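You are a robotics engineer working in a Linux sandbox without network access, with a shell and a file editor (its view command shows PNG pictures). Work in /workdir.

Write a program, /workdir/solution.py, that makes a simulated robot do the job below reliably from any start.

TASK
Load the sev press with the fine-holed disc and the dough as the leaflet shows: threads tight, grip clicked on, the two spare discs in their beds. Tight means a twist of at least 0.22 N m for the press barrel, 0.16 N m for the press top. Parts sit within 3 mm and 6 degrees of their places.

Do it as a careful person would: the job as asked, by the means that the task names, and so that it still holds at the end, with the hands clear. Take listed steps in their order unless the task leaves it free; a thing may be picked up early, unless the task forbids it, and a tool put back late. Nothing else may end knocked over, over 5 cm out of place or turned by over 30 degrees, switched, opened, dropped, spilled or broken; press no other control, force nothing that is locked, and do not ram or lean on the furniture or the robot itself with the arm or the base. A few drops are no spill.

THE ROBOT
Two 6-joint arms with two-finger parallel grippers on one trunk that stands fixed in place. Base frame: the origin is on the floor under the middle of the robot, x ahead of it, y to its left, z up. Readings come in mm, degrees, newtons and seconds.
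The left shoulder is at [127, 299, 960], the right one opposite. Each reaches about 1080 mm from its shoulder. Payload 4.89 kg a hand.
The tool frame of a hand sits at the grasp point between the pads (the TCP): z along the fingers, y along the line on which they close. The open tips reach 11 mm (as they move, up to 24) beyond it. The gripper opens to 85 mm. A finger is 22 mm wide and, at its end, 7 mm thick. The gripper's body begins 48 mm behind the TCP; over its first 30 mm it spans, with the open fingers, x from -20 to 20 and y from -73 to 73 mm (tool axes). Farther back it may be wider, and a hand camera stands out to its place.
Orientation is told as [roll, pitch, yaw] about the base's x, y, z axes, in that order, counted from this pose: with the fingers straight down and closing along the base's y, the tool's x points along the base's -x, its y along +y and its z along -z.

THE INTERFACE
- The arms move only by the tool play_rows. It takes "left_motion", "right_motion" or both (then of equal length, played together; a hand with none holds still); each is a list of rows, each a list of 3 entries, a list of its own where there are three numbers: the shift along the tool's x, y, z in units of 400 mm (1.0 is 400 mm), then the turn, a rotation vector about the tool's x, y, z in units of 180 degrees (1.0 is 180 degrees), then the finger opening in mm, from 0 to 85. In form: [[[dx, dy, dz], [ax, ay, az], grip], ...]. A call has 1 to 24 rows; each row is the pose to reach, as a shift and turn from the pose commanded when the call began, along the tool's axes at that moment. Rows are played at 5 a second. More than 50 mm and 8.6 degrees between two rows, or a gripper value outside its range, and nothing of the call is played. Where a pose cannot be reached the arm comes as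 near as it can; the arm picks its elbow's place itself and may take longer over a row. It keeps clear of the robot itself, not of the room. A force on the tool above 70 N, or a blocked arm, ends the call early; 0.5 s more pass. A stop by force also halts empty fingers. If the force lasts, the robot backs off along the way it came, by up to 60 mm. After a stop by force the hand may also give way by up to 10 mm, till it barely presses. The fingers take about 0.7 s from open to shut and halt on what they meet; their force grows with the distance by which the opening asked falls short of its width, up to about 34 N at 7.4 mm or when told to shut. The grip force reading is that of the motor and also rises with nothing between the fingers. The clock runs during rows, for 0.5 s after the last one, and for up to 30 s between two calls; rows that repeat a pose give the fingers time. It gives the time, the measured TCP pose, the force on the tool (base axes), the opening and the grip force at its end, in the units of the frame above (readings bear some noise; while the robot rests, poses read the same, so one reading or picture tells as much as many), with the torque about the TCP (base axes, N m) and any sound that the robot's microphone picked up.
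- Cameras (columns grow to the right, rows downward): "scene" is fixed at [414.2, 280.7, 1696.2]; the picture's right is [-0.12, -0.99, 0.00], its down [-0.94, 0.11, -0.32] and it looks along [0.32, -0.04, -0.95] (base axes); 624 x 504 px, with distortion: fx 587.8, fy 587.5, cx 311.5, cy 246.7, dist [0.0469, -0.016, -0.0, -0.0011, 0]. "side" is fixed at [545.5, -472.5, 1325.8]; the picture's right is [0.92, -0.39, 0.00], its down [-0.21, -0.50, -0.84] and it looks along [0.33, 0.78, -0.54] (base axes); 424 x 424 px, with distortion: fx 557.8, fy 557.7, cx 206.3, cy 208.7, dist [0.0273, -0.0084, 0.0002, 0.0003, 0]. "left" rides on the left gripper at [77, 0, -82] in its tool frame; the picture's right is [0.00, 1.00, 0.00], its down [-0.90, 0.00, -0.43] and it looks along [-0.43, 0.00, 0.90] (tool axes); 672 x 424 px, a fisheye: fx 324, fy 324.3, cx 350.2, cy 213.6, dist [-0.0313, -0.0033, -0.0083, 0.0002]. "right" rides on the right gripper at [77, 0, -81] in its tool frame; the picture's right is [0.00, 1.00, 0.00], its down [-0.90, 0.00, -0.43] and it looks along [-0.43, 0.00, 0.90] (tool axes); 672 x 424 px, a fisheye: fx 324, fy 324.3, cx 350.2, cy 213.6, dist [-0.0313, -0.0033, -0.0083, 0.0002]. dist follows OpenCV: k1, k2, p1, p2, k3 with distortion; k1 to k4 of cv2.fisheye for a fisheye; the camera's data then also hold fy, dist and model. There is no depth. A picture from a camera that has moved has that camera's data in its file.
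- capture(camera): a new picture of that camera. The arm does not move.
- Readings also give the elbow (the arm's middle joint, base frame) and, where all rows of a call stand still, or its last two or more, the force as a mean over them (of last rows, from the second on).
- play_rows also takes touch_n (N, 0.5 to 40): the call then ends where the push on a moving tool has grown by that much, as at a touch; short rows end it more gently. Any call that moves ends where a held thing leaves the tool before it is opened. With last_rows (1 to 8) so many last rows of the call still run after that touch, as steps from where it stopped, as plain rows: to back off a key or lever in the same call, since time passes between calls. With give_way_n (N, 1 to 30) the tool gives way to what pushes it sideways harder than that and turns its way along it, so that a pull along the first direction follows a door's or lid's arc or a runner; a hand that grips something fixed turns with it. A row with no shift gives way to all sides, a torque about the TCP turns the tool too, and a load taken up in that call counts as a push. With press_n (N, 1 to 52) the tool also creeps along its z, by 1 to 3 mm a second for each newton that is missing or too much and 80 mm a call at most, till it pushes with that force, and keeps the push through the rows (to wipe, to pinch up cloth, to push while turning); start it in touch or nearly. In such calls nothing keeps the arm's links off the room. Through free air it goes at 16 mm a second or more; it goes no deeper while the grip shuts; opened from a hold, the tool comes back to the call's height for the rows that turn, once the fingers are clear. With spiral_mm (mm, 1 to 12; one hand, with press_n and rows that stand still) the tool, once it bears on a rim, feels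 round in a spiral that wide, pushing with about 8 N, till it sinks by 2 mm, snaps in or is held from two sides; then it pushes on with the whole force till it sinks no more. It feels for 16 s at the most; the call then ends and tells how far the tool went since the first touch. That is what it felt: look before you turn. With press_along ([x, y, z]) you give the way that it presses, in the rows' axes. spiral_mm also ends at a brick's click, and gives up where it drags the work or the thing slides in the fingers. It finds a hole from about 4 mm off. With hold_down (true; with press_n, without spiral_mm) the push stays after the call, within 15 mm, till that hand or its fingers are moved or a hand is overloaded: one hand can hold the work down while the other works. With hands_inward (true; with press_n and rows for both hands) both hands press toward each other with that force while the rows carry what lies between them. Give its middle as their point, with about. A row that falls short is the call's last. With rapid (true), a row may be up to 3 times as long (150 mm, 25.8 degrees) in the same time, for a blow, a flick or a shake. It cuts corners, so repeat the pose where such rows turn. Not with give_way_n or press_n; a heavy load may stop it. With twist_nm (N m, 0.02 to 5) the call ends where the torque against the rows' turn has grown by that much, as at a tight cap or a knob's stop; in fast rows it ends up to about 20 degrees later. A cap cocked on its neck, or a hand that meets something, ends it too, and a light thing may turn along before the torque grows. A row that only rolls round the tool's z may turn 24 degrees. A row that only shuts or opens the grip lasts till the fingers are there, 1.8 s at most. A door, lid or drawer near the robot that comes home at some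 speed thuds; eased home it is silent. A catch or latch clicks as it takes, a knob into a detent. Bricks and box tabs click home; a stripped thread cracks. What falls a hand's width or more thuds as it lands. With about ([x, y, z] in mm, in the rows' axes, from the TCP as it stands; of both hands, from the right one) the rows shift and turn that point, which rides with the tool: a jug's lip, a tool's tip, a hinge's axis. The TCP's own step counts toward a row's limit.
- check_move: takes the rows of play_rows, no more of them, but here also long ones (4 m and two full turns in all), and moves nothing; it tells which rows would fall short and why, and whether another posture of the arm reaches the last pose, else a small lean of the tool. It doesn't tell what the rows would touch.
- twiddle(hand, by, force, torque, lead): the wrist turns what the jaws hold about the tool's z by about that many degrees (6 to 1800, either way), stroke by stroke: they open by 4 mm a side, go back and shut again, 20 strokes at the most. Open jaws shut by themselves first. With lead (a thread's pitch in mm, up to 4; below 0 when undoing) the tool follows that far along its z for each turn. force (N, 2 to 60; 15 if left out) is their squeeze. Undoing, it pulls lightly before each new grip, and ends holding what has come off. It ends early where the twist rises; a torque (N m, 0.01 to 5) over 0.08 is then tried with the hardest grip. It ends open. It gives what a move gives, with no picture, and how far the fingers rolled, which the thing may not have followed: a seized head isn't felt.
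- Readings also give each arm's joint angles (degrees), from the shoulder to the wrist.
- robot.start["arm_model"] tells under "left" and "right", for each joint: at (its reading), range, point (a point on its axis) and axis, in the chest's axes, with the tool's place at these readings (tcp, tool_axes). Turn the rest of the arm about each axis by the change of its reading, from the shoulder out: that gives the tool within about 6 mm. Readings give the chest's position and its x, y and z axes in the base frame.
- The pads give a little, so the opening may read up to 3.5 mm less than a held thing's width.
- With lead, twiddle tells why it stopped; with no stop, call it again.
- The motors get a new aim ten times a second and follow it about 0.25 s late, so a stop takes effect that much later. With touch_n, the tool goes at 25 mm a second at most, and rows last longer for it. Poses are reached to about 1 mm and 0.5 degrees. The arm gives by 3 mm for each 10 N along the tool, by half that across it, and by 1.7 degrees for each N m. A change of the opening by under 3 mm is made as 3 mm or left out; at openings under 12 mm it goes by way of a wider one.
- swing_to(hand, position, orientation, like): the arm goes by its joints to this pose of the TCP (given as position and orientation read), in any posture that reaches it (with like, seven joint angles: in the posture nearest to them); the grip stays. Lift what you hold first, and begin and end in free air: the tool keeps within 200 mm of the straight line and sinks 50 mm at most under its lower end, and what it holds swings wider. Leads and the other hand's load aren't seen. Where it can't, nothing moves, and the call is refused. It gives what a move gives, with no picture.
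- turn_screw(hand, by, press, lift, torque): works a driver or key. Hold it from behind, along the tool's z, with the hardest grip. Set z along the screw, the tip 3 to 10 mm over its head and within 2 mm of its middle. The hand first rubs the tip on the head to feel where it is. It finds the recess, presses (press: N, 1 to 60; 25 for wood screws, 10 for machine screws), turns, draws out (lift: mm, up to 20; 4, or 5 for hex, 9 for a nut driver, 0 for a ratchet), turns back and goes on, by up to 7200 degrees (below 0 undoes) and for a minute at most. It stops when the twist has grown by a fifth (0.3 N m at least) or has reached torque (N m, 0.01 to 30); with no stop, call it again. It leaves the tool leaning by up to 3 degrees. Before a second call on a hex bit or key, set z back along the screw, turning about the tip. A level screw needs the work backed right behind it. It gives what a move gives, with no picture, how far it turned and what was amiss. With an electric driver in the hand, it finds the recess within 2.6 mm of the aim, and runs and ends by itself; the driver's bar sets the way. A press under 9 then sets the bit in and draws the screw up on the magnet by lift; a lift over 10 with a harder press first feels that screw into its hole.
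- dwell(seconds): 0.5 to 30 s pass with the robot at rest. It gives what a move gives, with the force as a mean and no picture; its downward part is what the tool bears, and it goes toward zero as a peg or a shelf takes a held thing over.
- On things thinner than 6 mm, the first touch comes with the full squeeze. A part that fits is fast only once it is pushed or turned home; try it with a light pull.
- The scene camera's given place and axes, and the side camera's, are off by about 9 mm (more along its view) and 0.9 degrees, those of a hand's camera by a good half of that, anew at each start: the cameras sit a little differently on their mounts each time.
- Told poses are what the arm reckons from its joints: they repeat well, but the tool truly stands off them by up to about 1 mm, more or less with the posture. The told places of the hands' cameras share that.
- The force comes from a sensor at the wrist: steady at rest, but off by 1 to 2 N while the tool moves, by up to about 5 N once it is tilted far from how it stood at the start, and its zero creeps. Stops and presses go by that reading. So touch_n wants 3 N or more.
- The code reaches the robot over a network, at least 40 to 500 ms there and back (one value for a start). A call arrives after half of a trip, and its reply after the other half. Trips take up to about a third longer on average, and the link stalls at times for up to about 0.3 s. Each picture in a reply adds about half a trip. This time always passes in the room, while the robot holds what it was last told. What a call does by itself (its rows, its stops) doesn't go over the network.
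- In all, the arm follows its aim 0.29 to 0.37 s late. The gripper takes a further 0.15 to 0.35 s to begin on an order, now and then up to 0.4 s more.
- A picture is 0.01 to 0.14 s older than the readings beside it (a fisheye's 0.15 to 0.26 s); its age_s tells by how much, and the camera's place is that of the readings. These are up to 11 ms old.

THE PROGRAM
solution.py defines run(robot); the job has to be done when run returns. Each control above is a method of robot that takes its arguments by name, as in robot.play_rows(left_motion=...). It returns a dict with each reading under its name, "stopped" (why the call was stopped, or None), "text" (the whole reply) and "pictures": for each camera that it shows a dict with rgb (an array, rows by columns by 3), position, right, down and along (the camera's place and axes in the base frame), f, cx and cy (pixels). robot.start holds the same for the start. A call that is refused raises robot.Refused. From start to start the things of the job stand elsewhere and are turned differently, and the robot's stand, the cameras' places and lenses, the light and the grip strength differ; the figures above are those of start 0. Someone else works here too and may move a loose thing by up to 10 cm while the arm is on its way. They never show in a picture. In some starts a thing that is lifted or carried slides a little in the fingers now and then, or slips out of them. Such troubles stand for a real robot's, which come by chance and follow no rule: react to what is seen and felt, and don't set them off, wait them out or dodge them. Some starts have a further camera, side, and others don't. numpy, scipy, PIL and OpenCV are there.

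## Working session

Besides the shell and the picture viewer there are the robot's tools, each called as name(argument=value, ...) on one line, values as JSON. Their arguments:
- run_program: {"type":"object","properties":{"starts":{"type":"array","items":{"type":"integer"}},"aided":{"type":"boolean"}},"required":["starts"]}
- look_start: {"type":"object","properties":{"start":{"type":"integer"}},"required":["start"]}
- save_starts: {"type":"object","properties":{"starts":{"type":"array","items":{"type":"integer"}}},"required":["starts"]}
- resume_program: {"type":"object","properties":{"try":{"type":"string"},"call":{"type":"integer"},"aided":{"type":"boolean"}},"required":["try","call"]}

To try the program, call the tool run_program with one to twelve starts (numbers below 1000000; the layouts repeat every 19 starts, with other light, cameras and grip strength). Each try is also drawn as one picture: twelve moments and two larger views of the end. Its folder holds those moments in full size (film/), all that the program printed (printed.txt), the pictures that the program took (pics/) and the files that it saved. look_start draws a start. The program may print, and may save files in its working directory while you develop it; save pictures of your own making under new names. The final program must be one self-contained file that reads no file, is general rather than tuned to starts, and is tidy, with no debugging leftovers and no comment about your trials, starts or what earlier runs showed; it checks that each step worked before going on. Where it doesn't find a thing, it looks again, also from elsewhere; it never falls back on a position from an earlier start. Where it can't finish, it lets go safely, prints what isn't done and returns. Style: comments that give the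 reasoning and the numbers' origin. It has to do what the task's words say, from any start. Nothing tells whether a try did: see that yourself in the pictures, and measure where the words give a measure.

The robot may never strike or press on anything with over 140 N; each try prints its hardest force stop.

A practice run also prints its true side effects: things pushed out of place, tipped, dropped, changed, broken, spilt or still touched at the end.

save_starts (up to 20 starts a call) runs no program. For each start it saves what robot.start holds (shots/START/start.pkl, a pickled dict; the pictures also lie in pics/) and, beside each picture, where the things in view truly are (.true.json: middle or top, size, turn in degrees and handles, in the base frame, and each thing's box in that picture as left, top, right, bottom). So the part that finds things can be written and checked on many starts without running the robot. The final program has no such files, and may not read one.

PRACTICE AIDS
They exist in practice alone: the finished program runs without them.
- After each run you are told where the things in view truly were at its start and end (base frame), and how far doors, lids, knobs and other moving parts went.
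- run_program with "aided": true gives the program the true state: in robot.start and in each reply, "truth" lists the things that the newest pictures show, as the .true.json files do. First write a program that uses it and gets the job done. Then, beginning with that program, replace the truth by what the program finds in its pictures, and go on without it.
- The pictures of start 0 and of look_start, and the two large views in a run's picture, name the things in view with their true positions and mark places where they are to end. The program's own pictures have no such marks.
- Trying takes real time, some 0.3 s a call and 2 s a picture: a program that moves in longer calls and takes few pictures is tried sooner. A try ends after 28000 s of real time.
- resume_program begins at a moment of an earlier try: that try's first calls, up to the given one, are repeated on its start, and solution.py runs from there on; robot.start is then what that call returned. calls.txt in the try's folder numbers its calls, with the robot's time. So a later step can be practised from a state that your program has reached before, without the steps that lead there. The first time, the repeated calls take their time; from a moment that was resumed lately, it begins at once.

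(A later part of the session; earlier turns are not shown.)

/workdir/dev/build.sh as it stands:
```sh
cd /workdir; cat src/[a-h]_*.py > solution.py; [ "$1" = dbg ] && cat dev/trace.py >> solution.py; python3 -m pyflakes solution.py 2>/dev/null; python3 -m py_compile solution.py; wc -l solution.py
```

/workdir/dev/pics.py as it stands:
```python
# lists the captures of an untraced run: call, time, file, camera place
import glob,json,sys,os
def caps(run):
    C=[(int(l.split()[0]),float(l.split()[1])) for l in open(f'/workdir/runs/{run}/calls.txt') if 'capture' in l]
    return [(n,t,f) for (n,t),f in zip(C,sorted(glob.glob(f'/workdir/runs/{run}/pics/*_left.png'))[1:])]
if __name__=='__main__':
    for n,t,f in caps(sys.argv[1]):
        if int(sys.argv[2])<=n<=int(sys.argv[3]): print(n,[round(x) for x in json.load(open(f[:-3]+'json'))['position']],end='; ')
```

run_program(starts=[120,131,132,133,134,135,136,137,148,139,144,145], aided=false)

```text
start 120: the program ran to its end; ended at 1045 s after 468 calls; force stops 0; side effects: none; picture: runs/092_start120/film.png
truly, at the start (base frame, mm): sev press stand middle [869.0, 241.0, 754.0], turned -80.0 degrees; six-sided ring middle [672.0, 367.0, 749.0], turned -24.0 degrees; fine-holed disc middle [715.0, 207.0, 761.0], turned -81.0 degrees; potato dough roll middle [754.0, 4.0, 770.0], turned -106.0 degrees; plunger middle [930.0, 456.0, 795.0], turned 13.0 degrees; star disc middle [728.0, 130.0, 761.0], turned -81.0 degrees; slotted disc middle [703.0, 284.0, 761.0], turned -81.0 degrees; press barrel middle [655.0, 460.0, 765.0], turned 173.0 degrees; press top middle [812.0, 439.0, 753.0], turned -141.0 degrees; wooden palm grip middle [683.0, 13.0, 759.0], turned -83.0 degrees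; disc board middle [715.0, 207.0, 750.0], turned -81.0 degrees; folded blue t-shirt middle [825.0, -178.0, 771.0], turned -89.0 degrees
truly, at the end (base frame, mm): sev press stand middle [869.0, 241.0, 754.0], turned -81.0 degrees; six-sided ring middle [859.0, 301.0, 770.0], turned -85.0 degrees; fine-holed disc middle [859.0, 301.0, 766.0], turned -6.0 degrees; potato dough roll middle [858.0, 301.0, 797.0], turned -110.0 degrees; plunger middle [859.0, 300.0, 882.0], turned 12.0 degrees; star disc middle [870.0, 234.0, 765.0], turned -21.0 degrees; slotted disc middle [880.0, 173.0, 765.0], turned -79.0 degrees; press barrel middle [859.0, 301.0, 820.0], turned -34.0 degrees; press top middle [859.0, 301.0, 874.0], turned -141.0 degrees; wooden palm grip middle [859.0, 300.0, 943.0], turned -83.0 degrees; disc board middle [715.0, 207.0, 750.0], turned -80.0 degrees
The sev press is loaded.

start 131: the program ran to its end; ended at 1098 s after 513 calls; force stops 0; side effects: none; picture: runs/092_start131/film.png
truly, at the start (base frame, mm): sev press stand middle [850.0, 221.0, 754.0], turned -90.0 degrees; six-sided ring middle [716.0, 338.0, 749.0], turned -56.0 degrees; fine-holed disc middle [747.0, 171.0, 761.0], turned -91.0 degrees; potato dough roll middle [740.0, 13.0, 770.0], turned -41.0 degrees; plunger middle [958.0, 138.0, 795.0], turned 86.0 degrees; star disc middle [745.0, 93.0, 761.0], turned -91.0 degrees; slotted disc middle [748.0, 249.0, 761.0], turned -91.0 degrees; press barrel middle [709.0, 462.0, 765.0], turned 90.0 degrees; press top middle [834.0, 414.0, 753.0], turned 165.0 degrees; wooden palm grip middle [677.0, 214.0, 759.0], turned 170.0 degrees
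truly, at the end (base frame, mm): sev press stand middle [850.0, 221.0, 754.0], turned -90.0 degrees; six-sided ring middle [850.0, 282.0, 770.0], turned -35.0 degrees; fine-holed disc middle [851.0, 282.0, 766.0], turned -86.0 degrees; potato dough roll middle [851.0, 283.0, 797.0], turned -23.0 degrees; plunger middle [850.0, 282.0, 882.0], turned 105.0 degrees; star disc middle [849.0, 213.0, 765.0], turned -150.0 degrees; slotted disc middle [849.0, 153.0, 765.0], turned -91.0 degrees; press barrel middle [850.0, 282.0, 820.0], turned 176.0 degrees; press top middle [850.0, 282.0, 874.0], turned 173.0 degrees; wooden palm grip middle [850.0, 282.0, 943.0], turned 179.0 degrees; disc board middle [747.0, 171.0, 750.0], turned -91.0 degrees
barrel into the ring: the hand did not arrive (stopped in row 5 (left hand): the held thing left the tool; the commanded pose is now the measured one)
barrel into the ring: the barrel is not in its place
The sev press is loaded.

start 132: the program ran to its end; ended at 1182 s after 557 calls; force stops 0; side effects: none; picture: runs/092_start132/film.png
truly, at the start (base frame, mm): sev press stand middle [891.0, 242.0, 754.0], turned -95.0 degrees; six-sided ring middle [1006.0, 395.0, 749.0], turned 57.0 degrees; fine-holed disc middle [774.0, 147.0, 761.0], turned -83.0 degrees; potato dough roll middle [886.0, 78.0, 770.0], turned 82.0 degrees; plunger middle [997.0, 236.0, 795.0], turned -174.0 degrees; star disc middle [783.0, 70.0, 761.0], turned -83.0 degrees; slotted disc middle [764.0, 225.0, 761.0], turned -83.0 degrees; press barrel middle [828.0, 482.0, 765.0], turned -50.0 degrees; press top middle [783.0, 366.0, 753.0], turned -104.0 degrees; wooden palm grip middle [859.0, -8.0, 759.0], turned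 -72.0 degrees; folded blue t-shirt middle [925.0, -178.0, 771.0], turned -89.0 degrees; disc board middle [774.0, 147.0, 750.0], turned -83.0 degrees; folded blue t-shirt middle [923.0, -175.0, 750.0], turned -91.0 degrees
truly, at the end (base frame, mm): sev press stand middle [891.0, 241.0, 754.0], turned -95.0 degrees; six-sided ring middle [896.0, 302.0, 770.0], turned 81.0 degrees; fine-holed disc middle [895.0, 302.0, 766.0], turned -82.0 degrees; potato dough roll middle [894.0, 303.0, 797.0], turned 41.0 degrees; plunger middle [896.0, 302.0, 882.0], turned -172.0 degrees; star disc middle [891.0, 234.0, 765.0], turned -95.0 degrees; slotted disc middle [885.0, 173.0, 765.0], turned -96.0 degrees; press barrel middle [896.0, 302.0, 820.0], turned -134.0 degrees; press top middle [896.0, 302.0, 874.0], turned -102.0 degrees; wooden palm grip middle [896.0, 302.0, 943.0], turned -6.0 degrees; disc board middle [774.0, 147.0, 750.0], turned -83.0 degrees
barrel into the ring: the barrel is not where it was
barrel into the ring: the barrel is not in its place
The sev press is loaded.

start 133: the program ran to its end; ended at 1145 s after 587 calls; force stops 0; side effects: none; picture: runs/092_start133/film.png
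truly, at the start (base frame, mm): sev press stand middle [847.0, 229.0, 754.0], turned -110.0 degrees; six-sided ring middle [711.0, 439.0, 749.0], turned 24.0 degrees; fine-holed disc middle [660.0, 249.0, 761.0], turned -98.0 degrees; potato dough roll middle [967.0, -14.0, 770.0], turned -101.0 degrees; plunger middle [907.0, 434.0, 795.0], turned 168.0 degrees; star disc middle [649.0, 172.0, 761.0], turned -98.0 degrees; slotted disc middle [671.0, 327.0, 761.0], turned -98.0 degrees; press barrel middle [627.0, 462.0, 765.0], turned -13.0 degrees; press top middle [811.0, 424.0, 753.0], turned 51.0 degrees; wooden palm grip middle [703.0, 8.0, 759.0], turned -36.0 degrees; disc board middle [660.0, 249.0, 750.0], turned -98.0 degrees; steel saucer middle [857.0, 50.0, 745.0], turned 180.0 degrees; folded blue t-shirt middle [825.0, -178.0, 771.0], turned -89.0 degrees; folded blue t-shirt middle [823.0, -175.0, 750.0], turned -91.0 degrees
truly, at the end (base frame, mm): sev press stand middle [848.0, 229.0, 754.0], turned -110.0 degrees; six-sided ring middle [869.0, 286.0, 770.0], turned 6.0 degrees; fine-holed disc middle [870.0, 286.0, 766.0], turned -172.0 degrees; potato dough roll middle [869.0, 288.0, 797.0], turned -82.0 degrees; plunger middle [870.0, 286.0, 882.0], turned 175.0 degrees; star disc middle [846.0, 222.0, 765.0], turned -172.0 degrees; slotted disc middle [824.0, 164.0, 765.0], turned -114.0 degrees; press barrel middle [869.0, 286.0, 820.0], turned -42.0 degrees; press top middle [869.0, 286.0, 874.0], turned 58.0 degrees; wooden palm grip middle [870.0, 286.0, 943.0], turned -26.0 degrees; disc board middle [660.0, 249.0, 750.0], turned -98.0 degrees
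ring into the stand: the ring does not go in
ring into the stand: the ring is not in its place
The sev press is loaded.

start 134: the program ran to its end; ended at 992 s after 495 calls; force stops 0; side effects: none; picture: runs/092_start134/film.png
truly, at the start (base frame, mm): sev press stand middle [831.0, 295.0, 754.0], turned -91.0 degrees; six-sided ring middle [684.0, 351.0, 749.0], turned -124.0 degrees; fine-holed disc middle [694.0, 161.0, 761.0], turned -90.0 degrees; potato dough roll middle [763.0, 103.0, 770.0], turned 13.0 degrees; plunger middle [928.0, 373.0, 795.0], turned -52.0 degrees; star disc middle [694.0, 83.0, 761.0], turned -90.0 degrees; slotted disc middle [694.0, 239.0, 761.0], turned -90.0 degrees; press barrel middle [788.0, 496.0, 765.0], turned -9.0 degrees; press top middle [896.0, 483.0, 753.0], turned 111.0 degrees; wooden palm grip middle [615.0, 108.0, 759.0], turned 126.0 degrees; disc board middle [694.0, 161.0, 750.0], turned -90.0 degrees; folded blue t-shirt middle [825.0, -128.0, 771.0], turned -89.0 degrees; folded blue t-shirt middle [823.0, -125.0, 750.0], turned -91.0 degrees; steel saucer middle [857.0, 100.0, 745.0], turned 180.0 degrees
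truly, at the end (base frame, mm): sev press stand middle [831.0, 295.0, 754.0], turned -91.0 degrees; six-sided ring middle [832.0, 356.0, 770.0], turned -155.0 degrees; fine-holed disc middle [832.0, 356.0, 766.0], turned -84.0 degrees; potato dough roll middle [833.0, 356.0, 797.0], turned 17.0 degrees; plunger middle [833.0, 356.0, 882.0], turned -43.0 degrees; star disc middle [831.0, 288.0, 765.0], turned -91.0 degrees; slotted disc middle [829.0, 226.0, 765.0], turned -91.0 degrees; press barrel middle [832.0, 356.0, 820.0], turned -174.0 degrees; press top middle [832.0, 356.0, 874.0], turned 115.0 degrees; wooden palm grip middle [833.0, 356.0, 943.0], turned 135.0 degrees; disc board middle [694.0, 161.0, 750.0], turned -90.0 degrees
barrel into the ring: the top is not where it was
barrel into the ring: the barrel is not in its place
The sev press is loaded.

start 135: the program ran to its end; ended at 1389 s after 624 calls; force stops 0; side effects: none; picture: runs/092_start135/film.png
truly, at the start (base frame, mm): sev press stand middle [831.0, 284.0, 754.0], turned -73.0 degrees; six-sided ring middle [693.0, 368.0, 749.0], turned 1.0 degrees; fine-holed disc middle [693.0, 203.0, 761.0], turned -79.0 degrees; potato dough roll middle [891.0, 128.0, 770.0], turned -94.0 degrees; plunger middle [872.0, 476.0, 795.0], turned 61.0 degrees; star disc middle [708.0, 127.0, 761.0], turned -79.0 degrees; slotted disc middle [678.0, 280.0, 761.0], turned -79.0 degrees; press barrel middle [668.0, 486.0, 765.0], turned 109.0 degrees; press top middle [783.0, 461.0, 753.0], turned -30.0 degrees; wooden palm grip middle [717.0, -7.0, 759.0], turned -122.0 degrees; folded blue t-shirt middle [825.0, -178.0, 771.0], turned -89.0 degrees; folded blue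 t-shirt middle [823.0, -175.0, 750.0], turned -91.0 degrees; disc board middle [693.0, 203.0, 750.0], turned -79.0 degrees; steel saucer middle [857.0, 50.0, 745.0], turned 180.0 degrees
truly, at the end (base frame, mm): sev press stand middle [832.0, 283.0, 754.0], turned -73.0 degrees; six-sided ring middle [814.0, 342.0, 770.0], turned 43.0 degrees; fine-holed disc middle [814.0, 342.0, 766.0], turned 4.0 degrees; potato dough roll middle [813.0, 342.0, 797.0], turned -102.0 degrees; plunger middle [814.0, 341.0, 882.0], turned 68.0 degrees; star disc middle [834.0, 276.0, 765.0], turned -16.0 degrees; slotted disc middle [851.0, 216.0, 765.0], turned -73.0 degrees; press barrel middle [814.0, 342.0, 820.0], turned -33.0 degrees; press top middle [814.0, 342.0, 874.0], turned -22.0 degrees; wooden palm grip middle [814.0, 341.0, 943.0], turned -115.0 degrees; disc board middle [693.0, 203.0, 750.0], turned -79.0 degrees
ring into the stand: the ring does not go in
ring into the stand: the ring is not in its place
dough into the barrel: the dough is not where it was
dough into the barrel: the dough is not in its place
top over the rod: the hand did not arrive (stopped in row 9 (left hand): the held thing left the tool; the commanded pose is now the measured one)
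top over the rod: the top is not in its place
The sev press is loaded.

start 136: the program ran to its end; ended at 1273 s after 546 calls; force stops 0; side effects: none; picture: runs/092_start136/film.png
truly, at the start (base frame, mm): sev press stand middle [834.0, 268.0, 754.0], turned 123.0 degrees; six-sided ring middle [661.0, 347.0, 749.0], turned -37.0 degrees; fine-holed disc middle [692.0, 185.0, 761.0], turned -90.0 degrees; potato dough roll middle [622.0, 165.0, 770.0], turned 66.0 degrees; plunger middle [909.0, 440.0, 795.0], turned 72.0 degrees; star disc middle [692.0, 107.0, 761.0], turned -90.0 degrees; slotted disc middle [692.0, 263.0, 761.0], turned -90.0 degrees; press barrel middle [716.0, 479.0, 765.0], turned -107.0 degrees; press top middle [836.0, 464.0, 753.0], turned -92.0 degrees; wooden palm grip middle [739.0, -2.0, 759.0], turned 75.0 degrees; disc board middle [692.0, 185.0, 750.0], turned -90.0 degrees; folded blue t-shirt middle [825.0, -178.0, 771.0], turned -89.0 degrees; folded blue t-shirt middle [823.0, -175.0, 750.0], turned -91.0 degrees; steel saucer middle [857.0, 50.0, 745.0], turned 180.0 degrees
truly, at the end (base frame, mm): sev press stand middle [834.0, 268.0, 754.0], turned 123.0 degrees; six-sided ring middle [867.0, 217.0, 770.0], turned -61.0 degrees; fine-holed disc middle [868.0, 218.0, 766.0], turned -91.0 degrees; potato dough roll middle [865.0, 218.0, 797.0], turned 75.0 degrees; plunger middle [868.0, 216.0, 882.0], turned 72.0 degrees; star disc middle [830.0, 275.0, 765.0], turned -176.0 degrees; slotted disc middle [797.0, 326.0, 765.0], turned -57.0 degrees; press barrel middle [867.0, 217.0, 820.0], turned 168.0 degrees; press top middle [867.0, 217.0, 874.0], turned -87.0 degrees; wooden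 palm grip middle [868.0, 216.0, 943.0], turned 78.0 degrees; disc board middle [692.0, 185.0, 750.0], turned -90.0 degrees
plunger into the barrel: the plunger is not in its place
plunger into the barrel: there is no room to take the plunger
plunger into the barrel: the plunger cannot be freed
plunger into the barrel: the plunger is not in its place
plunger into the barrel: there is no room to take the plunger
plunger into the barrel: the hand met something over the plunger
plunger down onto the dough: the plunger is not in its place
plunger down onto the dough: the plunger is not in its place
The sev press is loaded.

start 137: the program ran to its end; ended at 932 s after 430 calls; force stops 0; side effects: none; picture: runs/092_start137/film.png
truly, at the start (base frame, mm): sev press stand middle [853.0, 237.0, 754.0], turned -120.0 degrees; six-sided ring middle [649.0, 323.0, 749.0], turned 63.0 degrees; fine-holed disc middle [672.0, 158.0, 761.0], turned -74.0 degrees; potato dough roll middle [930.0, 70.0, 770.0], turned -12.0 degrees; plunger middle [942.0, 477.0, 795.0], turned -158.0 degrees; star disc middle [694.0, 83.0, 761.0], turned -74.0 degrees; slotted disc middle [651.0, 233.0, 761.0], turned -74.0 degrees; press barrel middle [647.0, 455.0, 765.0], turned -133.0 degrees; press top middle [763.0, 449.0, 753.0], turned 0.0 degrees; wooden palm grip middle [744.0, -22.0, 759.0], turned 95.0 degrees; disc board middle [672.0, 158.0, 750.0], turned -74.0 degrees; folded blue t-shirt middle [825.0, -178.0, 771.0], turned -89.0 degrees; folded blue t-shirt middle [823.0, -175.0, 750.0], turned -91.0 degrees; steel saucer middle [857.0, 50.0, 745.0], turned 180.0 degrees
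truly, at the end (base frame, mm): sev press stand middle [853.0, 237.0, 754.0], turned -120.0 degrees; six-sided ring middle [884.0, 289.0, 770.0], turned 56.0 degrees; fine-holed disc middle [884.0, 290.0, 766.0], turned -8.0 degrees; potato dough roll middle [884.0, 291.0, 797.0], turned -3.0 degrees; plunger middle [885.0, 290.0, 882.0], turned -163.0 degrees; star disc middle [849.0, 230.0, 765.0], turned 0.0 degrees; slotted disc middle [818.0, 177.0, 765.0], turned -121.0 degrees; press barrel middle [884.0, 289.0, 820.0], turned -12.0 degrees; press top middle [884.0, 289.0, 874.0], turned -5.0 degrees; wooden palm grip middle [885.0, 290.0, 943.0], turned 166.0 degrees; disc board middle [672.0, 158.0, 750.0], turned -74.0 degrees
The sev press is loaded.

start 148: the program ran to its end; ended at 1109 s after 535 calls; force stops 0; side effects: none; picture: runs/092_start148/film.png
truly, at the start (base frame, mm): sev press stand middle [857.0, 229.0, 754.0], turned -94.0 degrees; six-sided ring middle [697.0, 379.0, 749.0], turned -63.0 degrees; fine-holed disc middle [747.0, 173.0, 761.0], turned -90.0 degrees; potato dough roll middle [987.0, 20.0, 770.0], turned 157.0 degrees; plunger middle [973.0, 351.0, 795.0], turned 99.0 degrees; star disc middle [747.0, 95.0, 761.0], turned -90.0 degrees; slotted disc middle [747.0, 251.0, 761.0], turned -90.0 degrees; press barrel middle [948.0, 445.0, 765.0], turned -44.0 degrees; press top middle [795.0, 399.0, 753.0], turned -22.0 degrees; wooden palm grip middle [687.0, -14.0, 759.0], turned 103.0 degrees; disc board middle [747.0, 173.0, 750.0], turned -90.0 degrees
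truly, at the end (base frame, mm): sev press stand middle [857.0, 229.0, 754.0], turned -94.0 degrees; six-sided ring middle [861.0, 290.0, 770.0], turned -38.0 degrees; fine-holed disc middle [860.0, 290.0, 766.0], turned -168.0 degrees; potato dough roll middle [861.0, 288.0, 797.0], turned -175.0 degrees; plunger middle [861.0, 290.0, 882.0], turned 102.0 degrees; star disc middle [856.0, 222.0, 765.0], turned -94.0 degrees; slotted disc middle [852.0, 160.0, 765.0], turned -94.0 degrees; press barrel middle [861.0, 290.0, 820.0], turned -60.0 degrees; press top middle [861.0, 290.0, 874.0], turned 1.0 degrees; wooden palm grip middle [861.0, 290.0, 943.0], turned 110.0 degrees; disc board middle [747.0, 173.0, 750.0], turned -90.0 degrees
dough into the barrel: the dough has slipped out
dough into the barrel: the dough is not in its place
The sev press is loaded.

start 139: the program ran to its end; ended at 1049 s after 478 calls; force stops 0; side effects: none; picture: runs/092_start139/film.png
truly, at the start (base frame, mm): sev press stand middle [869.0, 241.0, 754.0], turned -80.0 degrees; six-sided ring middle [672.0, 367.0, 749.0], turned -24.0 degrees; fine-holed disc middle [715.0, 207.0, 761.0], turned -80.0 degrees; potato dough roll middle [754.0, 4.0, 770.0], turned -106.0 degrees; plunger middle [930.0, 456.0, 795.0], turned 13.0 degrees; star disc middle [728.0, 130.0, 761.0], turned -80.0 degrees; slotted disc middle [702.0, 284.0, 761.0], turned -80.0 degrees; press barrel middle [655.0, 460.0, 765.0], turned 173.0 degrees; press top middle [812.0, 440.0, 753.0], turned -141.0 degrees; wooden palm grip middle [683.0, 13.0, 759.0], turned -83.0 degrees; disc board middle [715.0, 207.0, 750.0], turned -80.0 degrees; steel saucer middle [857.0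, 50.0, 745.0], turned 180.0 degrees; folded blue t-shirt middle [825.0, -178.0, 771.0], turned -89.0 degrees; folded blue t-shirt middle [823.0, -175.0, 750.0], turned -91.0 degrees
truly, at the end (base frame, mm): sev press stand middle [869.0, 241.0, 754.0], turned -81.0 degrees; six-sided ring middle [859.0, 301.0, 770.0], turned -85.0 degrees; fine-holed disc middle [858.0, 302.0, 766.0], turned -4.0 degrees; potato dough roll middle [858.0, 301.0, 797.0], turned -114.0 degrees; plunger middle [859.0, 301.0, 882.0], turned 10.0 degrees; star disc middle [870.0, 234.0, 765.0], turned -21.0 degrees; slotted disc middle [880.0, 174.0, 765.0], turned -81.0 degrees; press barrel middle [859.0, 301.0, 820.0], turned -52.0 degrees; press top middle [859.0, 301.0, 874.0], turned -149.0 degrees; wooden palm grip middle [859.0, 301.0, 943.0], turned -82.0 degrees; disc board middle [715.0, 207.0, 750.0], turned -80.0 degrees
The sev press is loaded.

start 144: the program ran to its end; ended at 1485 s after 695 calls; force stops 0; side effects: none; picture: runs/092_start144/film.png
truly, at the start (base frame, mm): sev press stand middle [899.0, 276.0, 754.0], turned -127.0 degrees; six-sided ring middle [745.0, 351.0, 749.0], turned -93.0 degrees; fine-holed disc middle [723.0, 180.0, 761.0], turned -98.0 degrees; potato dough roll middle [808.0, 19.0, 770.0], turned -14.0 degrees; plunger middle [921.0, 452.0, 795.0], turned 167.0 degrees; star disc middle [712.0, 103.0, 761.0], turned -98.0 degrees; slotted disc middle [734.0, 257.0, 761.0], turned -98.0 degrees; press barrel middle [691.0, 444.0, 765.0], turned -51.0 degrees; press top middle [797.0, 451.0, 753.0], turned 145.0 degrees; wooden palm grip middle [815.0, 91.0, 759.0], turned 34.0 degrees; disc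 board middle [723.0, 180.0, 750.0], turned -98.0 degrees; steel saucer middle [907.0, 50.0, 745.0], turned 180.0 degrees; folded blue t-shirt middle [875.0, -178.0, 771.0], turned -89.0 degrees; folded blue t-shirt middle [873.0, -175.0, 750.0], turned -91.0 degrees
truly, at the end (base frame, mm): sev press stand middle [902.0, 281.0, 754.0], turned -124.0 degrees; six-sided ring middle [936.0, 331.0, 770.0], turned -68.0 degrees; fine-holed disc middle [935.0, 332.0, 766.0], turned 175.0 degrees; potato dough roll middle [936.0, 332.0, 797.0], turned -75.0 degrees; plunger middle [936.0, 331.0, 882.0], turned 159.0 degrees; star disc middle [897.0, 276.0, 765.0], turned 176.0 degrees; slotted disc middle [863.0, 224.0, 765.0], turned -124.0 degrees; press barrel middle [936.0, 331.0, 820.0], turned 171.0 degrees; press top middle [936.0, 331.0, 874.0], turned 138.0 degrees; wooden palm grip middle [936.0, 331.0, 943.0], turned 30.0 degrees; disc board middle [723.0, 180.0, 750.0], turned -98.0 degrees
slotted disc into its bed: the slotted disc is not in its place
slotted disc into its bed: the jaws did not get hold of the slotted disc
slotted disc into its bed: the slotted disc is not in its place
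slotted disc into its bed: the jaws did not get hold of the slotted disc
slotted disc into its bed: the slotted disc is not in its place
slotted disc into its bed: the jaws did not get hold of the slotted disc
slotted disc into its bed: the slotted disc is not in its place
slotted disc into its bed: the jaws did not get hold of the slotted disc
The sev press is loaded.

start 145: the program ran to its end; ended at 1235 s after 562 calls; force stops 0; side effects: none; picture: runs/092_start145/film.png
truly, at the start (base frame, mm): sev press stand middle [881.0, 284.0, 754.0], turned -93.0 degrees; six-sided ring middle [660.0, 389.0, 749.0], turned -175.0 degrees; fine-holed disc middle [769.0, 309.0, 761.0], turned -92.0 degrees; potato dough roll middle [654.0, 197.0, 770.0], turned -146.0 degrees; plunger middle [626.0, 513.0, 795.0], turned 137.0 degrees; star disc middle [767.0, 231.0, 761.0], turned -92.0 degrees; slotted disc middle [771.0, 387.0, 761.0], turned -92.0 degrees; press barrel middle [720.0, 542.0, 765.0], turned -74.0 degrees; press top middle [875.0, 471.0, 753.0], turned 93.0 degrees; wooden palm grip middle [673.0, 65.0, 759.0], turned 84.0 degrees; folded blue t-shirt middle [825.0, -128.0, 771.0], turned -89.0 degrees; folded blue t-shirt middle [823.0, -125.0, 750.0], turned -91.0 degrees; steel saucer middle [857.0, 100.0, 745.0], turned 180.0 degrees
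truly, at the end (base frame, mm): sev press stand middle [881.0, 282.0, 754.0], turned -92.0 degrees; six-sided ring middle [883.0, 343.0, 770.0], turned -155.0 degrees; fine-holed disc middle [883.0, 344.0, 766.0], turned -163.0 degrees; potato dough roll middle [885.0, 343.0, 797.0], turned -138.0 degrees; plunger middle [883.0, 343.0, 882.0], turned 140.0 degrees; star disc middle [881.0, 275.0, 765.0], turned -150.0 degrees; slotted disc middle [878.0, 213.0, 765.0], turned -92.0 degrees; press barrel middle [883.0, 343.0, 820.0], turned -59.0 degrees; press top middle [883.0, 343.0, 874.0], turned 97.0 degrees; wooden palm grip middle [883.0, 343.0, 943.0], turned 93.0 degrees; disc board middle [769.0, 309.0, 750.0], turned -92.0 degrees
The sev press is loaded.
```

```bash
cd /workdir && python3 dev/pics.py 092_start136 320 450; echo; python3 dev/pics.py 092_start144 60 260
```

```text
320 [856, 292, 1117]; 324 [856, 141, 1118]; 327 [829, 151, 1075]; 330 [828, 284, 1075]; 333 [623, 401, 1121]; 336 [622, 101, 1120]; 339 [780, 130, 1106]; 342 [797, 401, 1114]; 345 [792, 216, 1118]; 348 [856, 292, 1118]; 351 [855, 141, 1118]; 354 [839, -53, 1031]; 357 [775, 22, 1031]; 360 [839, 98, 1031]; 363 [739, 314, 891]; 369 [829, 284, 1075]; 372 [829, 151, 1075]; 383 [833, 148, 1062]; 386 [833, 282, 1061]; 395 [833, 282, 1062]; 398 [833, 149, 1062]; 407 [834, 148, 1062]; 410 [834, 281, 1062]; 413 [760, 465, 888]; 422 [792, 214, 1062]; 430 [792, 213, 985]; 445 [830, 151, 1019]; 448 [830, 285, 1019]; 
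63 [817, 270, 895]; 66 [661, 230, 886]; 75 [781, 233, 892]; 82 [780, 220, 920]; 105 [623, 398, 1121]; 108 [623, 98, 1121]; 111 [780, 128, 1107]; 114 [795, 398, 1114]; 118 [780, 219, 906]; 121 [843, 295, 907]; 124 [844, 144, 906]; 127 [785, 188, 892]; 136 [780, 219, 917]; 158 [857, 291, 898]; 167 [780, 220, 917]; 189 [785, 188, 893]; 198 [780, 221, 917]; 220 [858, 292, 898]; 229 [781, 220, 917]; 251 [780, 220, 895]; 254 [685, 399, 883]; 
```

```bash
cd /workdir && ls && ls old && wc -l solution.py src/*.py && cp solution.py /tmp/sol_before.py && sh dev/build.sh && cmp solution.py /tmp/sol_before.py && echo same && diff -r src old/src11 && echo src_same; ls runs | tail -15
```

```text
__pycache__
dev
old
pics
runs
shots
solution.py
src
start0
tmp
src1
src10
src11
src2
src3
src4
src5
src6
src7
src8
src9
  1887 solution.py
   164 src/a_head.py
    72 src/b_parts.py
   212 src/c_view.py
   229 src/d_find.py
   103 src/e_hand.py
   223 src/f_scene.py
   549 src/g_work.py
   335 src/h_job.py
  3774 total
1887 solution.py
same
src_same
091_start128
091_start129
091_start130
092_start120
092_start131
092_start132
092_start133
092_start134
092_start135
092_start136
092_start137
092_start139
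092_start144
092_start145
092_start148
```

```bash
cd /workdir && cat src/a_head.py src/b_parts.py src/e_hand.py
```

```text
"""Loads the sev press as its leaflet shows.

The left hand calibrates its camera on the stand, finds every part by fitting the part's shape to the
edges in its pictures, and looks again before each grasp and after each step. The right hand only
holds the plunger's rod while the grip is clicked on.
Lengths are in mm, angles in degrees, forces in N, all in the base frame unless said otherwise.
"""
import contextlib
import copy
import functools
import itertools
from collections import namedtuple

import cv2
import numpy as np
from scipy import ndimage
from scipy.optimize import least_squares
from scipy.spatial import cKDTree
from scipy.spatial.transform import Rotation


class Trouble(Exception):
    """A step did not go as planned."""


class NoRoom(Trouble):
    """No grasp is free and within reach."""

    def __init__(self, part):
        super().__init__(f"there is no room to take the {part.name}")
        self.part = part


class StandMoved(Trouble):
    """The stand has to be found again."""


# ---------------------------------------------------------------- poses

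UP = np.array([0.0, 0.0, 1.0])


def vec(*values):
    return np.array(values, float)


def norm(v):
    return np.linalg.norm(v, axis=-1)


def unit(v):
    return v / (norm(v)[..., None] + 1e-12)


def turn(rotvec):
    return Rotation.from_rotvec(rotvec, degrees=True).as_matrix()


def turn_between(a, b):
    """The rotation vector, in the axes a, that takes a to b."""
    return Rotation.from_matrix(a.T @ b).as_rotvec(degrees=True)


def wrap(angle, period=360.0):
    return (angle + period / 2) % period - period / 2


class Pose(namedtuple("Pose", "p R")):
    """A place and its axes (the columns of R)."""

    def of(self, points):
        return np.asarray(points, float) @ self.R.T + self.p

    def into(self, points):
        return (np.asarray(points, float) - self.p) @ self.R

    def __matmul__(self, other):
        return Pose(self.of(other.p), self.R @ other.R)

    def inverse(self):
        return Pose(-self.p @ self.R, self.R.T)

    def shifted(self, shift):
        return Pose(self.p + shift, self.R)

    def raised(self, height):
        return self.shifted(height * UP)

    def at_height(self, z):
        return self.raised(z - self.p[2])

    def spun(self, angle):
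        return Pose(self.p, turn(angle * UP) @ self.R)

    @property
    def yaw(self):
        return np.degrees(np.arctan2(-self.R[0, 1], self.R[1, 1]))

    @property
    def tilt(self):
        return np.degrees(np.arccos(np.clip(self.R[2, 2], -1, 1)))

    @property
    def heading(self):
        """The way that the z axis leans."""
        return np.degrees(np.arctan2(self.R[1, 2], self.R[0, 2]))

    @property
    def tipping(self):
        """The least turn that takes the vertical to the line of the z axis."""
        return turn(wrap(self.tilt, 180) * unit(np.cross(UP, self.R[:, 2])))


def upright(p, yaw=0.0):
    return Pose(np.array(p, float), turn(yaw * UP))


def line(a, b, step, sweep=8.0):
    """Poses from a to b, at most `step` mm and `sweep` degrees apart. Yaw goes the way that the wrist
    can: never through 180."""
    lean_a, lean_b = a.spun(-a.yaw).R, b.spun(-b.yaw).R
    lean, yaw = turn_between(lean_a, lean_b), b.yaw - a.yaw
    count = int(max(norm(b.p - a.p) / step, np.hypot(norm(lean), yaw) / sweep)) + 1
    return [Pose(a.p + t * (b.p - a.p), lean_a @ turn(t * lean)).spun(a.yaw + t * yaw)
            for t in np.linspace(0, 1, count + 1)]


FINGERS_DOWN = np.diag([-1.0, 1.0, -1.0])


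def tool_axes(yaw, lean=0.0):
    """Fingers down; with a positive lean they point away from the camera's side of the hand."""
    return turn(yaw * UP) @ turn(vec(0, -lean, 0)) @ FINGERS_DOWN


def tip_reach(opening):
    """How far the tips stand beyond the TCP: they swing on 57 mm links, from 11 (open) to 24."""
    return np.sqrt(57.1 ** 2 - (opening / 2 - 4.9) ** 2) - 32.5


def hand_boxes(opening):
    """Fingers, links and body of the gripper as (low corner, high corner) in the tool's axes."""
    half, tip = opening / 2, tip_reach(opening)
    one_side = [((-11, half, tip - 16), (11, half + 9, tip)),
                ((-11, half, tip - 38), (11, half + 16, tip - 16)),
                ((-20, half + 2, tip - 62), (20, half + 32, tip - 36)),
                ((-20, 0, -85), (20, 73, tip - 62))]
    other_side = [((a[0], -b[1], a[2]), (b[0], -a[1], b[2])) for a, b in one_side]
    return np.array(one_side + other_side + [((-38, -42, -150), (38, 42, -68))], float)


def corners(boxes):
    return np.array([list(itertools.product(*box.T)) for box in boxes])


def gap_to(boxes, points):
    low, high = boxes.transpose(1, 0, 2)
    return norm(points[:, None] - np.clip(points[:, None], low, high)).min(initial=np.inf)


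def tips_height(tool, opening):
    return tool.of(corners(hand_boxes(opening)))[..., 2].min()


# ---------------------------------------------------------------- the parts' shapes

def circle(radius, z, x=0.0, y=0.0, corners=48):
    a = np.arange(corners) * 2 * np.pi / corners
    return np.c_[x + radius * np.cos(a), y + radius * np.sin(a), np.full(corners, float(z))]


def hexagon(across_flats, z, x=0.0):
    return circle(across_flats / np.sqrt(3), z, x, corners=6)


def lathe(*profile):
    """A convex round solid from (radius, height) pairs."""
    return np.vstack([circle(radius, z) for radius, z in profile])


def slab(length, width, heights, corner):
    return np.vstack([circle(corner, z, i * (length / 2 - corner), j * (width / 2 - corner), 16)
                      for z in heights for i in (-1, 1) for j in (-1, 1)])


def on_leaflet(across, up):
    """Points of the leaflet's face, which leans back by 35 degrees from its foot."""
    return np.array([(a, u, 0.0) for a in across for u in up]) @ turn(vec(55, 0, 0)).T + 2 * UP


# A part's origin is the middle of its underside. It is a union of convex solids, whose outline
# shows in a picture, with recesses whose edges show too; these open upwards (1) or downwards (-1).
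# A turn by `period` about its axis leaves it the same; that is 0 if it is round. Sizes are the kit's own.
Recess = namedtuple("Recess", "rim depth opens", defaults=(0.0, 1))
Part = namedtuple("Part", "name solids recesses period", defaults=((), 0))

TABLE_HEIGHT = 740.0  # nominal; it is measured along with the camera's mount
STAND_LENGTH, STAND_WIDTH, STAND_HEIGHT, POCKET_DEPTH, BED_DEPTH = 214.0, 96.0, 28.0, 7.0, 4.0
POCKET_X, BED_X = -62.0, {"star": 6.0, "slotted": 68.0}
DISC_HEIGHT = 2.4
BOARD_WIDTH, BOARD_HEIGHT, POST_RADIUS, POST_HEIGHT = 46.0, 10.0, 16.5, 20.0  # the discs come on a board's posts
RING_HEIGHT, LIP_HEIGHT = 18.4, 3.4
BARREL_HEIGHT, DOUGH_HEIGHT, PLUNGER_HEIGHT, TOP_HEIGHT, GRIP_HEIGHT = 105.0, 60.0, 110.0, 26.0, 38.0

STAND = Part("stand", [slab(STAND_LENGTH, STAND_WIDTH, (0, STAND_HEIGHT), 8)],
             [Recess(hexagon(58.7, STAND_HEIGHT - 0.4, POCKET_X), POCKET_DEPTH - 1.4)]
             + [Recess(circle(25.9, STAND_HEIGHT - 0.4, x), BED_DEPTH - 0.6) for x in BED_X.values()], 360)
DISCS = {kind: Part(f"{kind} disc", [circle(24.6, DISC_HEIGHT)], (), period)
         for kind, period in (("star", 60), ("slotted", 180), ("fine-holed", 0))}
RING = Part("ring", [np.vstack([hexagon(57, 0), hexagon(57, 9)]), lathe((28.3, 9), (28.3, RING_HEIGHT))],
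            [Recess(circle(20, LIP_HEIGHT), LIP_HEIGHT)], 60)
BARREL = Part("barrel", [lathe((24.7, 0), (24.7, BARREL_HEIGHT))],
              [Recess(circle(22.3, 0), opens=-1), Recess(circle(22.3, BARREL_HEIGHT))])
DOUGH = Part("dough", [lathe((17, 0), (19.5, 4.5), (20.3, 30), (19.5, 57.5), (15.5, DOUGH_HEIGHT))])
SQUEEZED_DOUGH = DOUGH._replace(solids=[DOUGH.solids[0] * (1, 0.92, 1)])
PLUNGER = Part("plunger", [lathe((21.5, 0), (21.5, 6)), lathe((6, 6), (6, 108), (4.5, PLUNGER_HEIGHT))])
TOP = Part("top", [lathe((28.8, 0), (28.8, 12), (27.8, 15)), lathe((11, 13), (11, TOP_HEIGHT))],
           [Recess(circle(26.2, -0.5), opens=-1), Recess(circle(7.7, 11), opens=-1),
            Recess(circle(6.8, TOP_HEIGHT - 0.5))])
GRIP = Part("grip", [lathe((13.7, 0), (13.7, 14)),
                     lathe((13.7, 14), (21, 21), (21, 29), (18, 34), (12, 37), (4, GRIP_HEIGHT))])
# The leaflet is as white as the table, so it is found by the dark plan in its lower right corner.
LEAFLET = Part("leaflet", [on_leaflet((-70, 70), (15, 76))], (), 360)
LEAFLET_FACE = on_leaflet(np.arange(-340, 85, 12), np.arange(0, 325, 12))


def body(part):
    return np.vstack(part.solids)


def above(part, height):
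    """What shows of a part that is sunk in a seat up to this height."""
    return part._replace(solids=[np.maximum(solid, (-np.inf, -np.inf, height))
                                 for solid in part.solids if solid[:, 2].max() > height])


# ---------------------------------------------------------------- the hand

CAMERA_PLACE = vec(76.9, 0, -81.4)  # in the tool's axes


class Hand:
    """One arm. Rows count from the pose last commanded, the aim. A free move ends some 0.3 mm off it,
    by chance, so the aim is reckoned on and only nudged by the readings. After a stop, or where the
    two disagree, it is taken from the reading."""

    def __init__(self, robot, side):
        self.robot, self.side = robot, side
        self.mount, self.frame_offsets = np.zeros(9), []
        self.opening, self.snapped = 85.0, False
        self.read(robot.start)

    def read(self, reply, aim=None):
        def value(name):
            return np.array(reply[f"{self.side}_{name}"], float)

        axes = Rotation.from_euler("xyz", value("orientation"), degrees=True).as_matrix() @ FINGERS_DOWN
        self.pose = self.aim = Pose(value("position"), axes)
        self.force, self.torque = value("ft_force"), value("wrist_torque")
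        self.width, self.squeeze = float(value("grip_width")), float(value("grip_force"))
        self.stopped = reply.get("stopped")
        self.snapped |= any(sound in str(reply.get("heard")) for sound in ("snap", "click"))
        if aim and not self.stopped:
            shift, twist = self.pose.p - aim.p, turn_between(aim.R, axes)
            if norm(shift) < 1.4 and norm(twist) < 0.8:
                self.aim = Pose(aim.p + 0.15 * shift, aim.R @ turn(0.15 * twist))

    def rows(self, poses):
        return [[(self.aim.into(pose.p) / 400).tolist(), (turn_between(self.aim.R, pose.R) / 180).tolist(),
                 float(self.opening)] for pose in poses]

    def play(self, poses, **options):
        """Plays the poses as rows. Gives the reason if that was stopped."""
        for first in range(0, len(poses), 24):
            batch = poses[first:first + 24]
            self.read(self.robot.play_rows(**{f"{self.side}_motion": self.rows(batch)}, **options), batch[-1])
            if self.stopped:
                break
        return self.stopped

    def move(self, target, step=20.0, sweep=8.0, **options):
        return self.play(line(self.aim, target, step, sweep)[1:], **options)

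    def settle(self, target, point=(0, 0, 0), within=0.7):
        """Goes to the pose, and does so anew till this point of the tool ends near enough to its place."""
        self.move(target, step=6)
        for _ in range(5):
            if norm((target.of(point) - self.pose.of(point))[:2]) < within:
                break
            self.play([target.shifted(vec(0, 0.8, 1.5))] * 2 + [target])

    def lower_to(self, z, force=3.0, step=1.0):
        """Goes straight down, gently. Tells whether the hand met something."""
        return bool(self.move(self.aim.at_height(z), step=step, touch_n=force))

    def push_to(self, z, force):
        """Pushes down to that height, with no more than this force. The arm gives, so it takes a few goes."""
        for _ in range(5):
            if self.pose.p[2] > z:
                self.lower_to(z - 1, force, step=3)
        self.lift(np.clip(self.force[2] / 2, 0, 8))

    def lift(self, height, step=5.0):
        return self.move(self.aim.raised(height), step=step)

    def open_to(self, opening):
        self.opening = float(np.clip(opening, 0, 85))
        self.play([self.aim] * 2)

    def ease_shut(self, opening):
        """Closes on something soft, to about a mm under this opening. Jaws that stall a mm short of their
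        order press on with 20 N; so the order starts lower and rises ahead of them, and its last steps
        are too small to be made. The hand sways a little, else the first row would wait for the jaws."""
        rows = self.rows([self.aim.spun(1).raised(0.5), self.aim] * 3)
        for row, order in zip(rows, np.linspace(opening - 2.6, opening, 6)):
            row[2] = self.opening = float(order)
        self.read(self.robot.play_rows(**{f"{self.side}_motion": rows}), self.aim)

    def mean_squeeze(self):
        """A single reading errs by 0.35 N."""
        squeezes = []
        for _ in range(5):
            self.play([self.aim])
            squeezes.append(self.squeeze)
        return np.mean(squeezes)

    def look(self):
        """A picture from the hand's camera, with the fingers blanked out. The camera's told place and
        the tool's differ by a steady mm or so; that is taken out, so that sight and motion agree."""
        self.play([self.aim])  # a picture is up to 0.26 s older than its pose: come to rest first
        picture = self.robot.capture(camera=self.side)["pictures"][self.side]
        self.frame_offsets.append(self.pose.of(CAMERA_PLACE) - picture["position"])
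        self.mount[6:] = np.mean(self.frame_offsets, 0)
        view = View(picture, self.mount)
        for box in corners(hand_boxes(self.width)):
            view.hide(self.pose.of(box))
        return view
```

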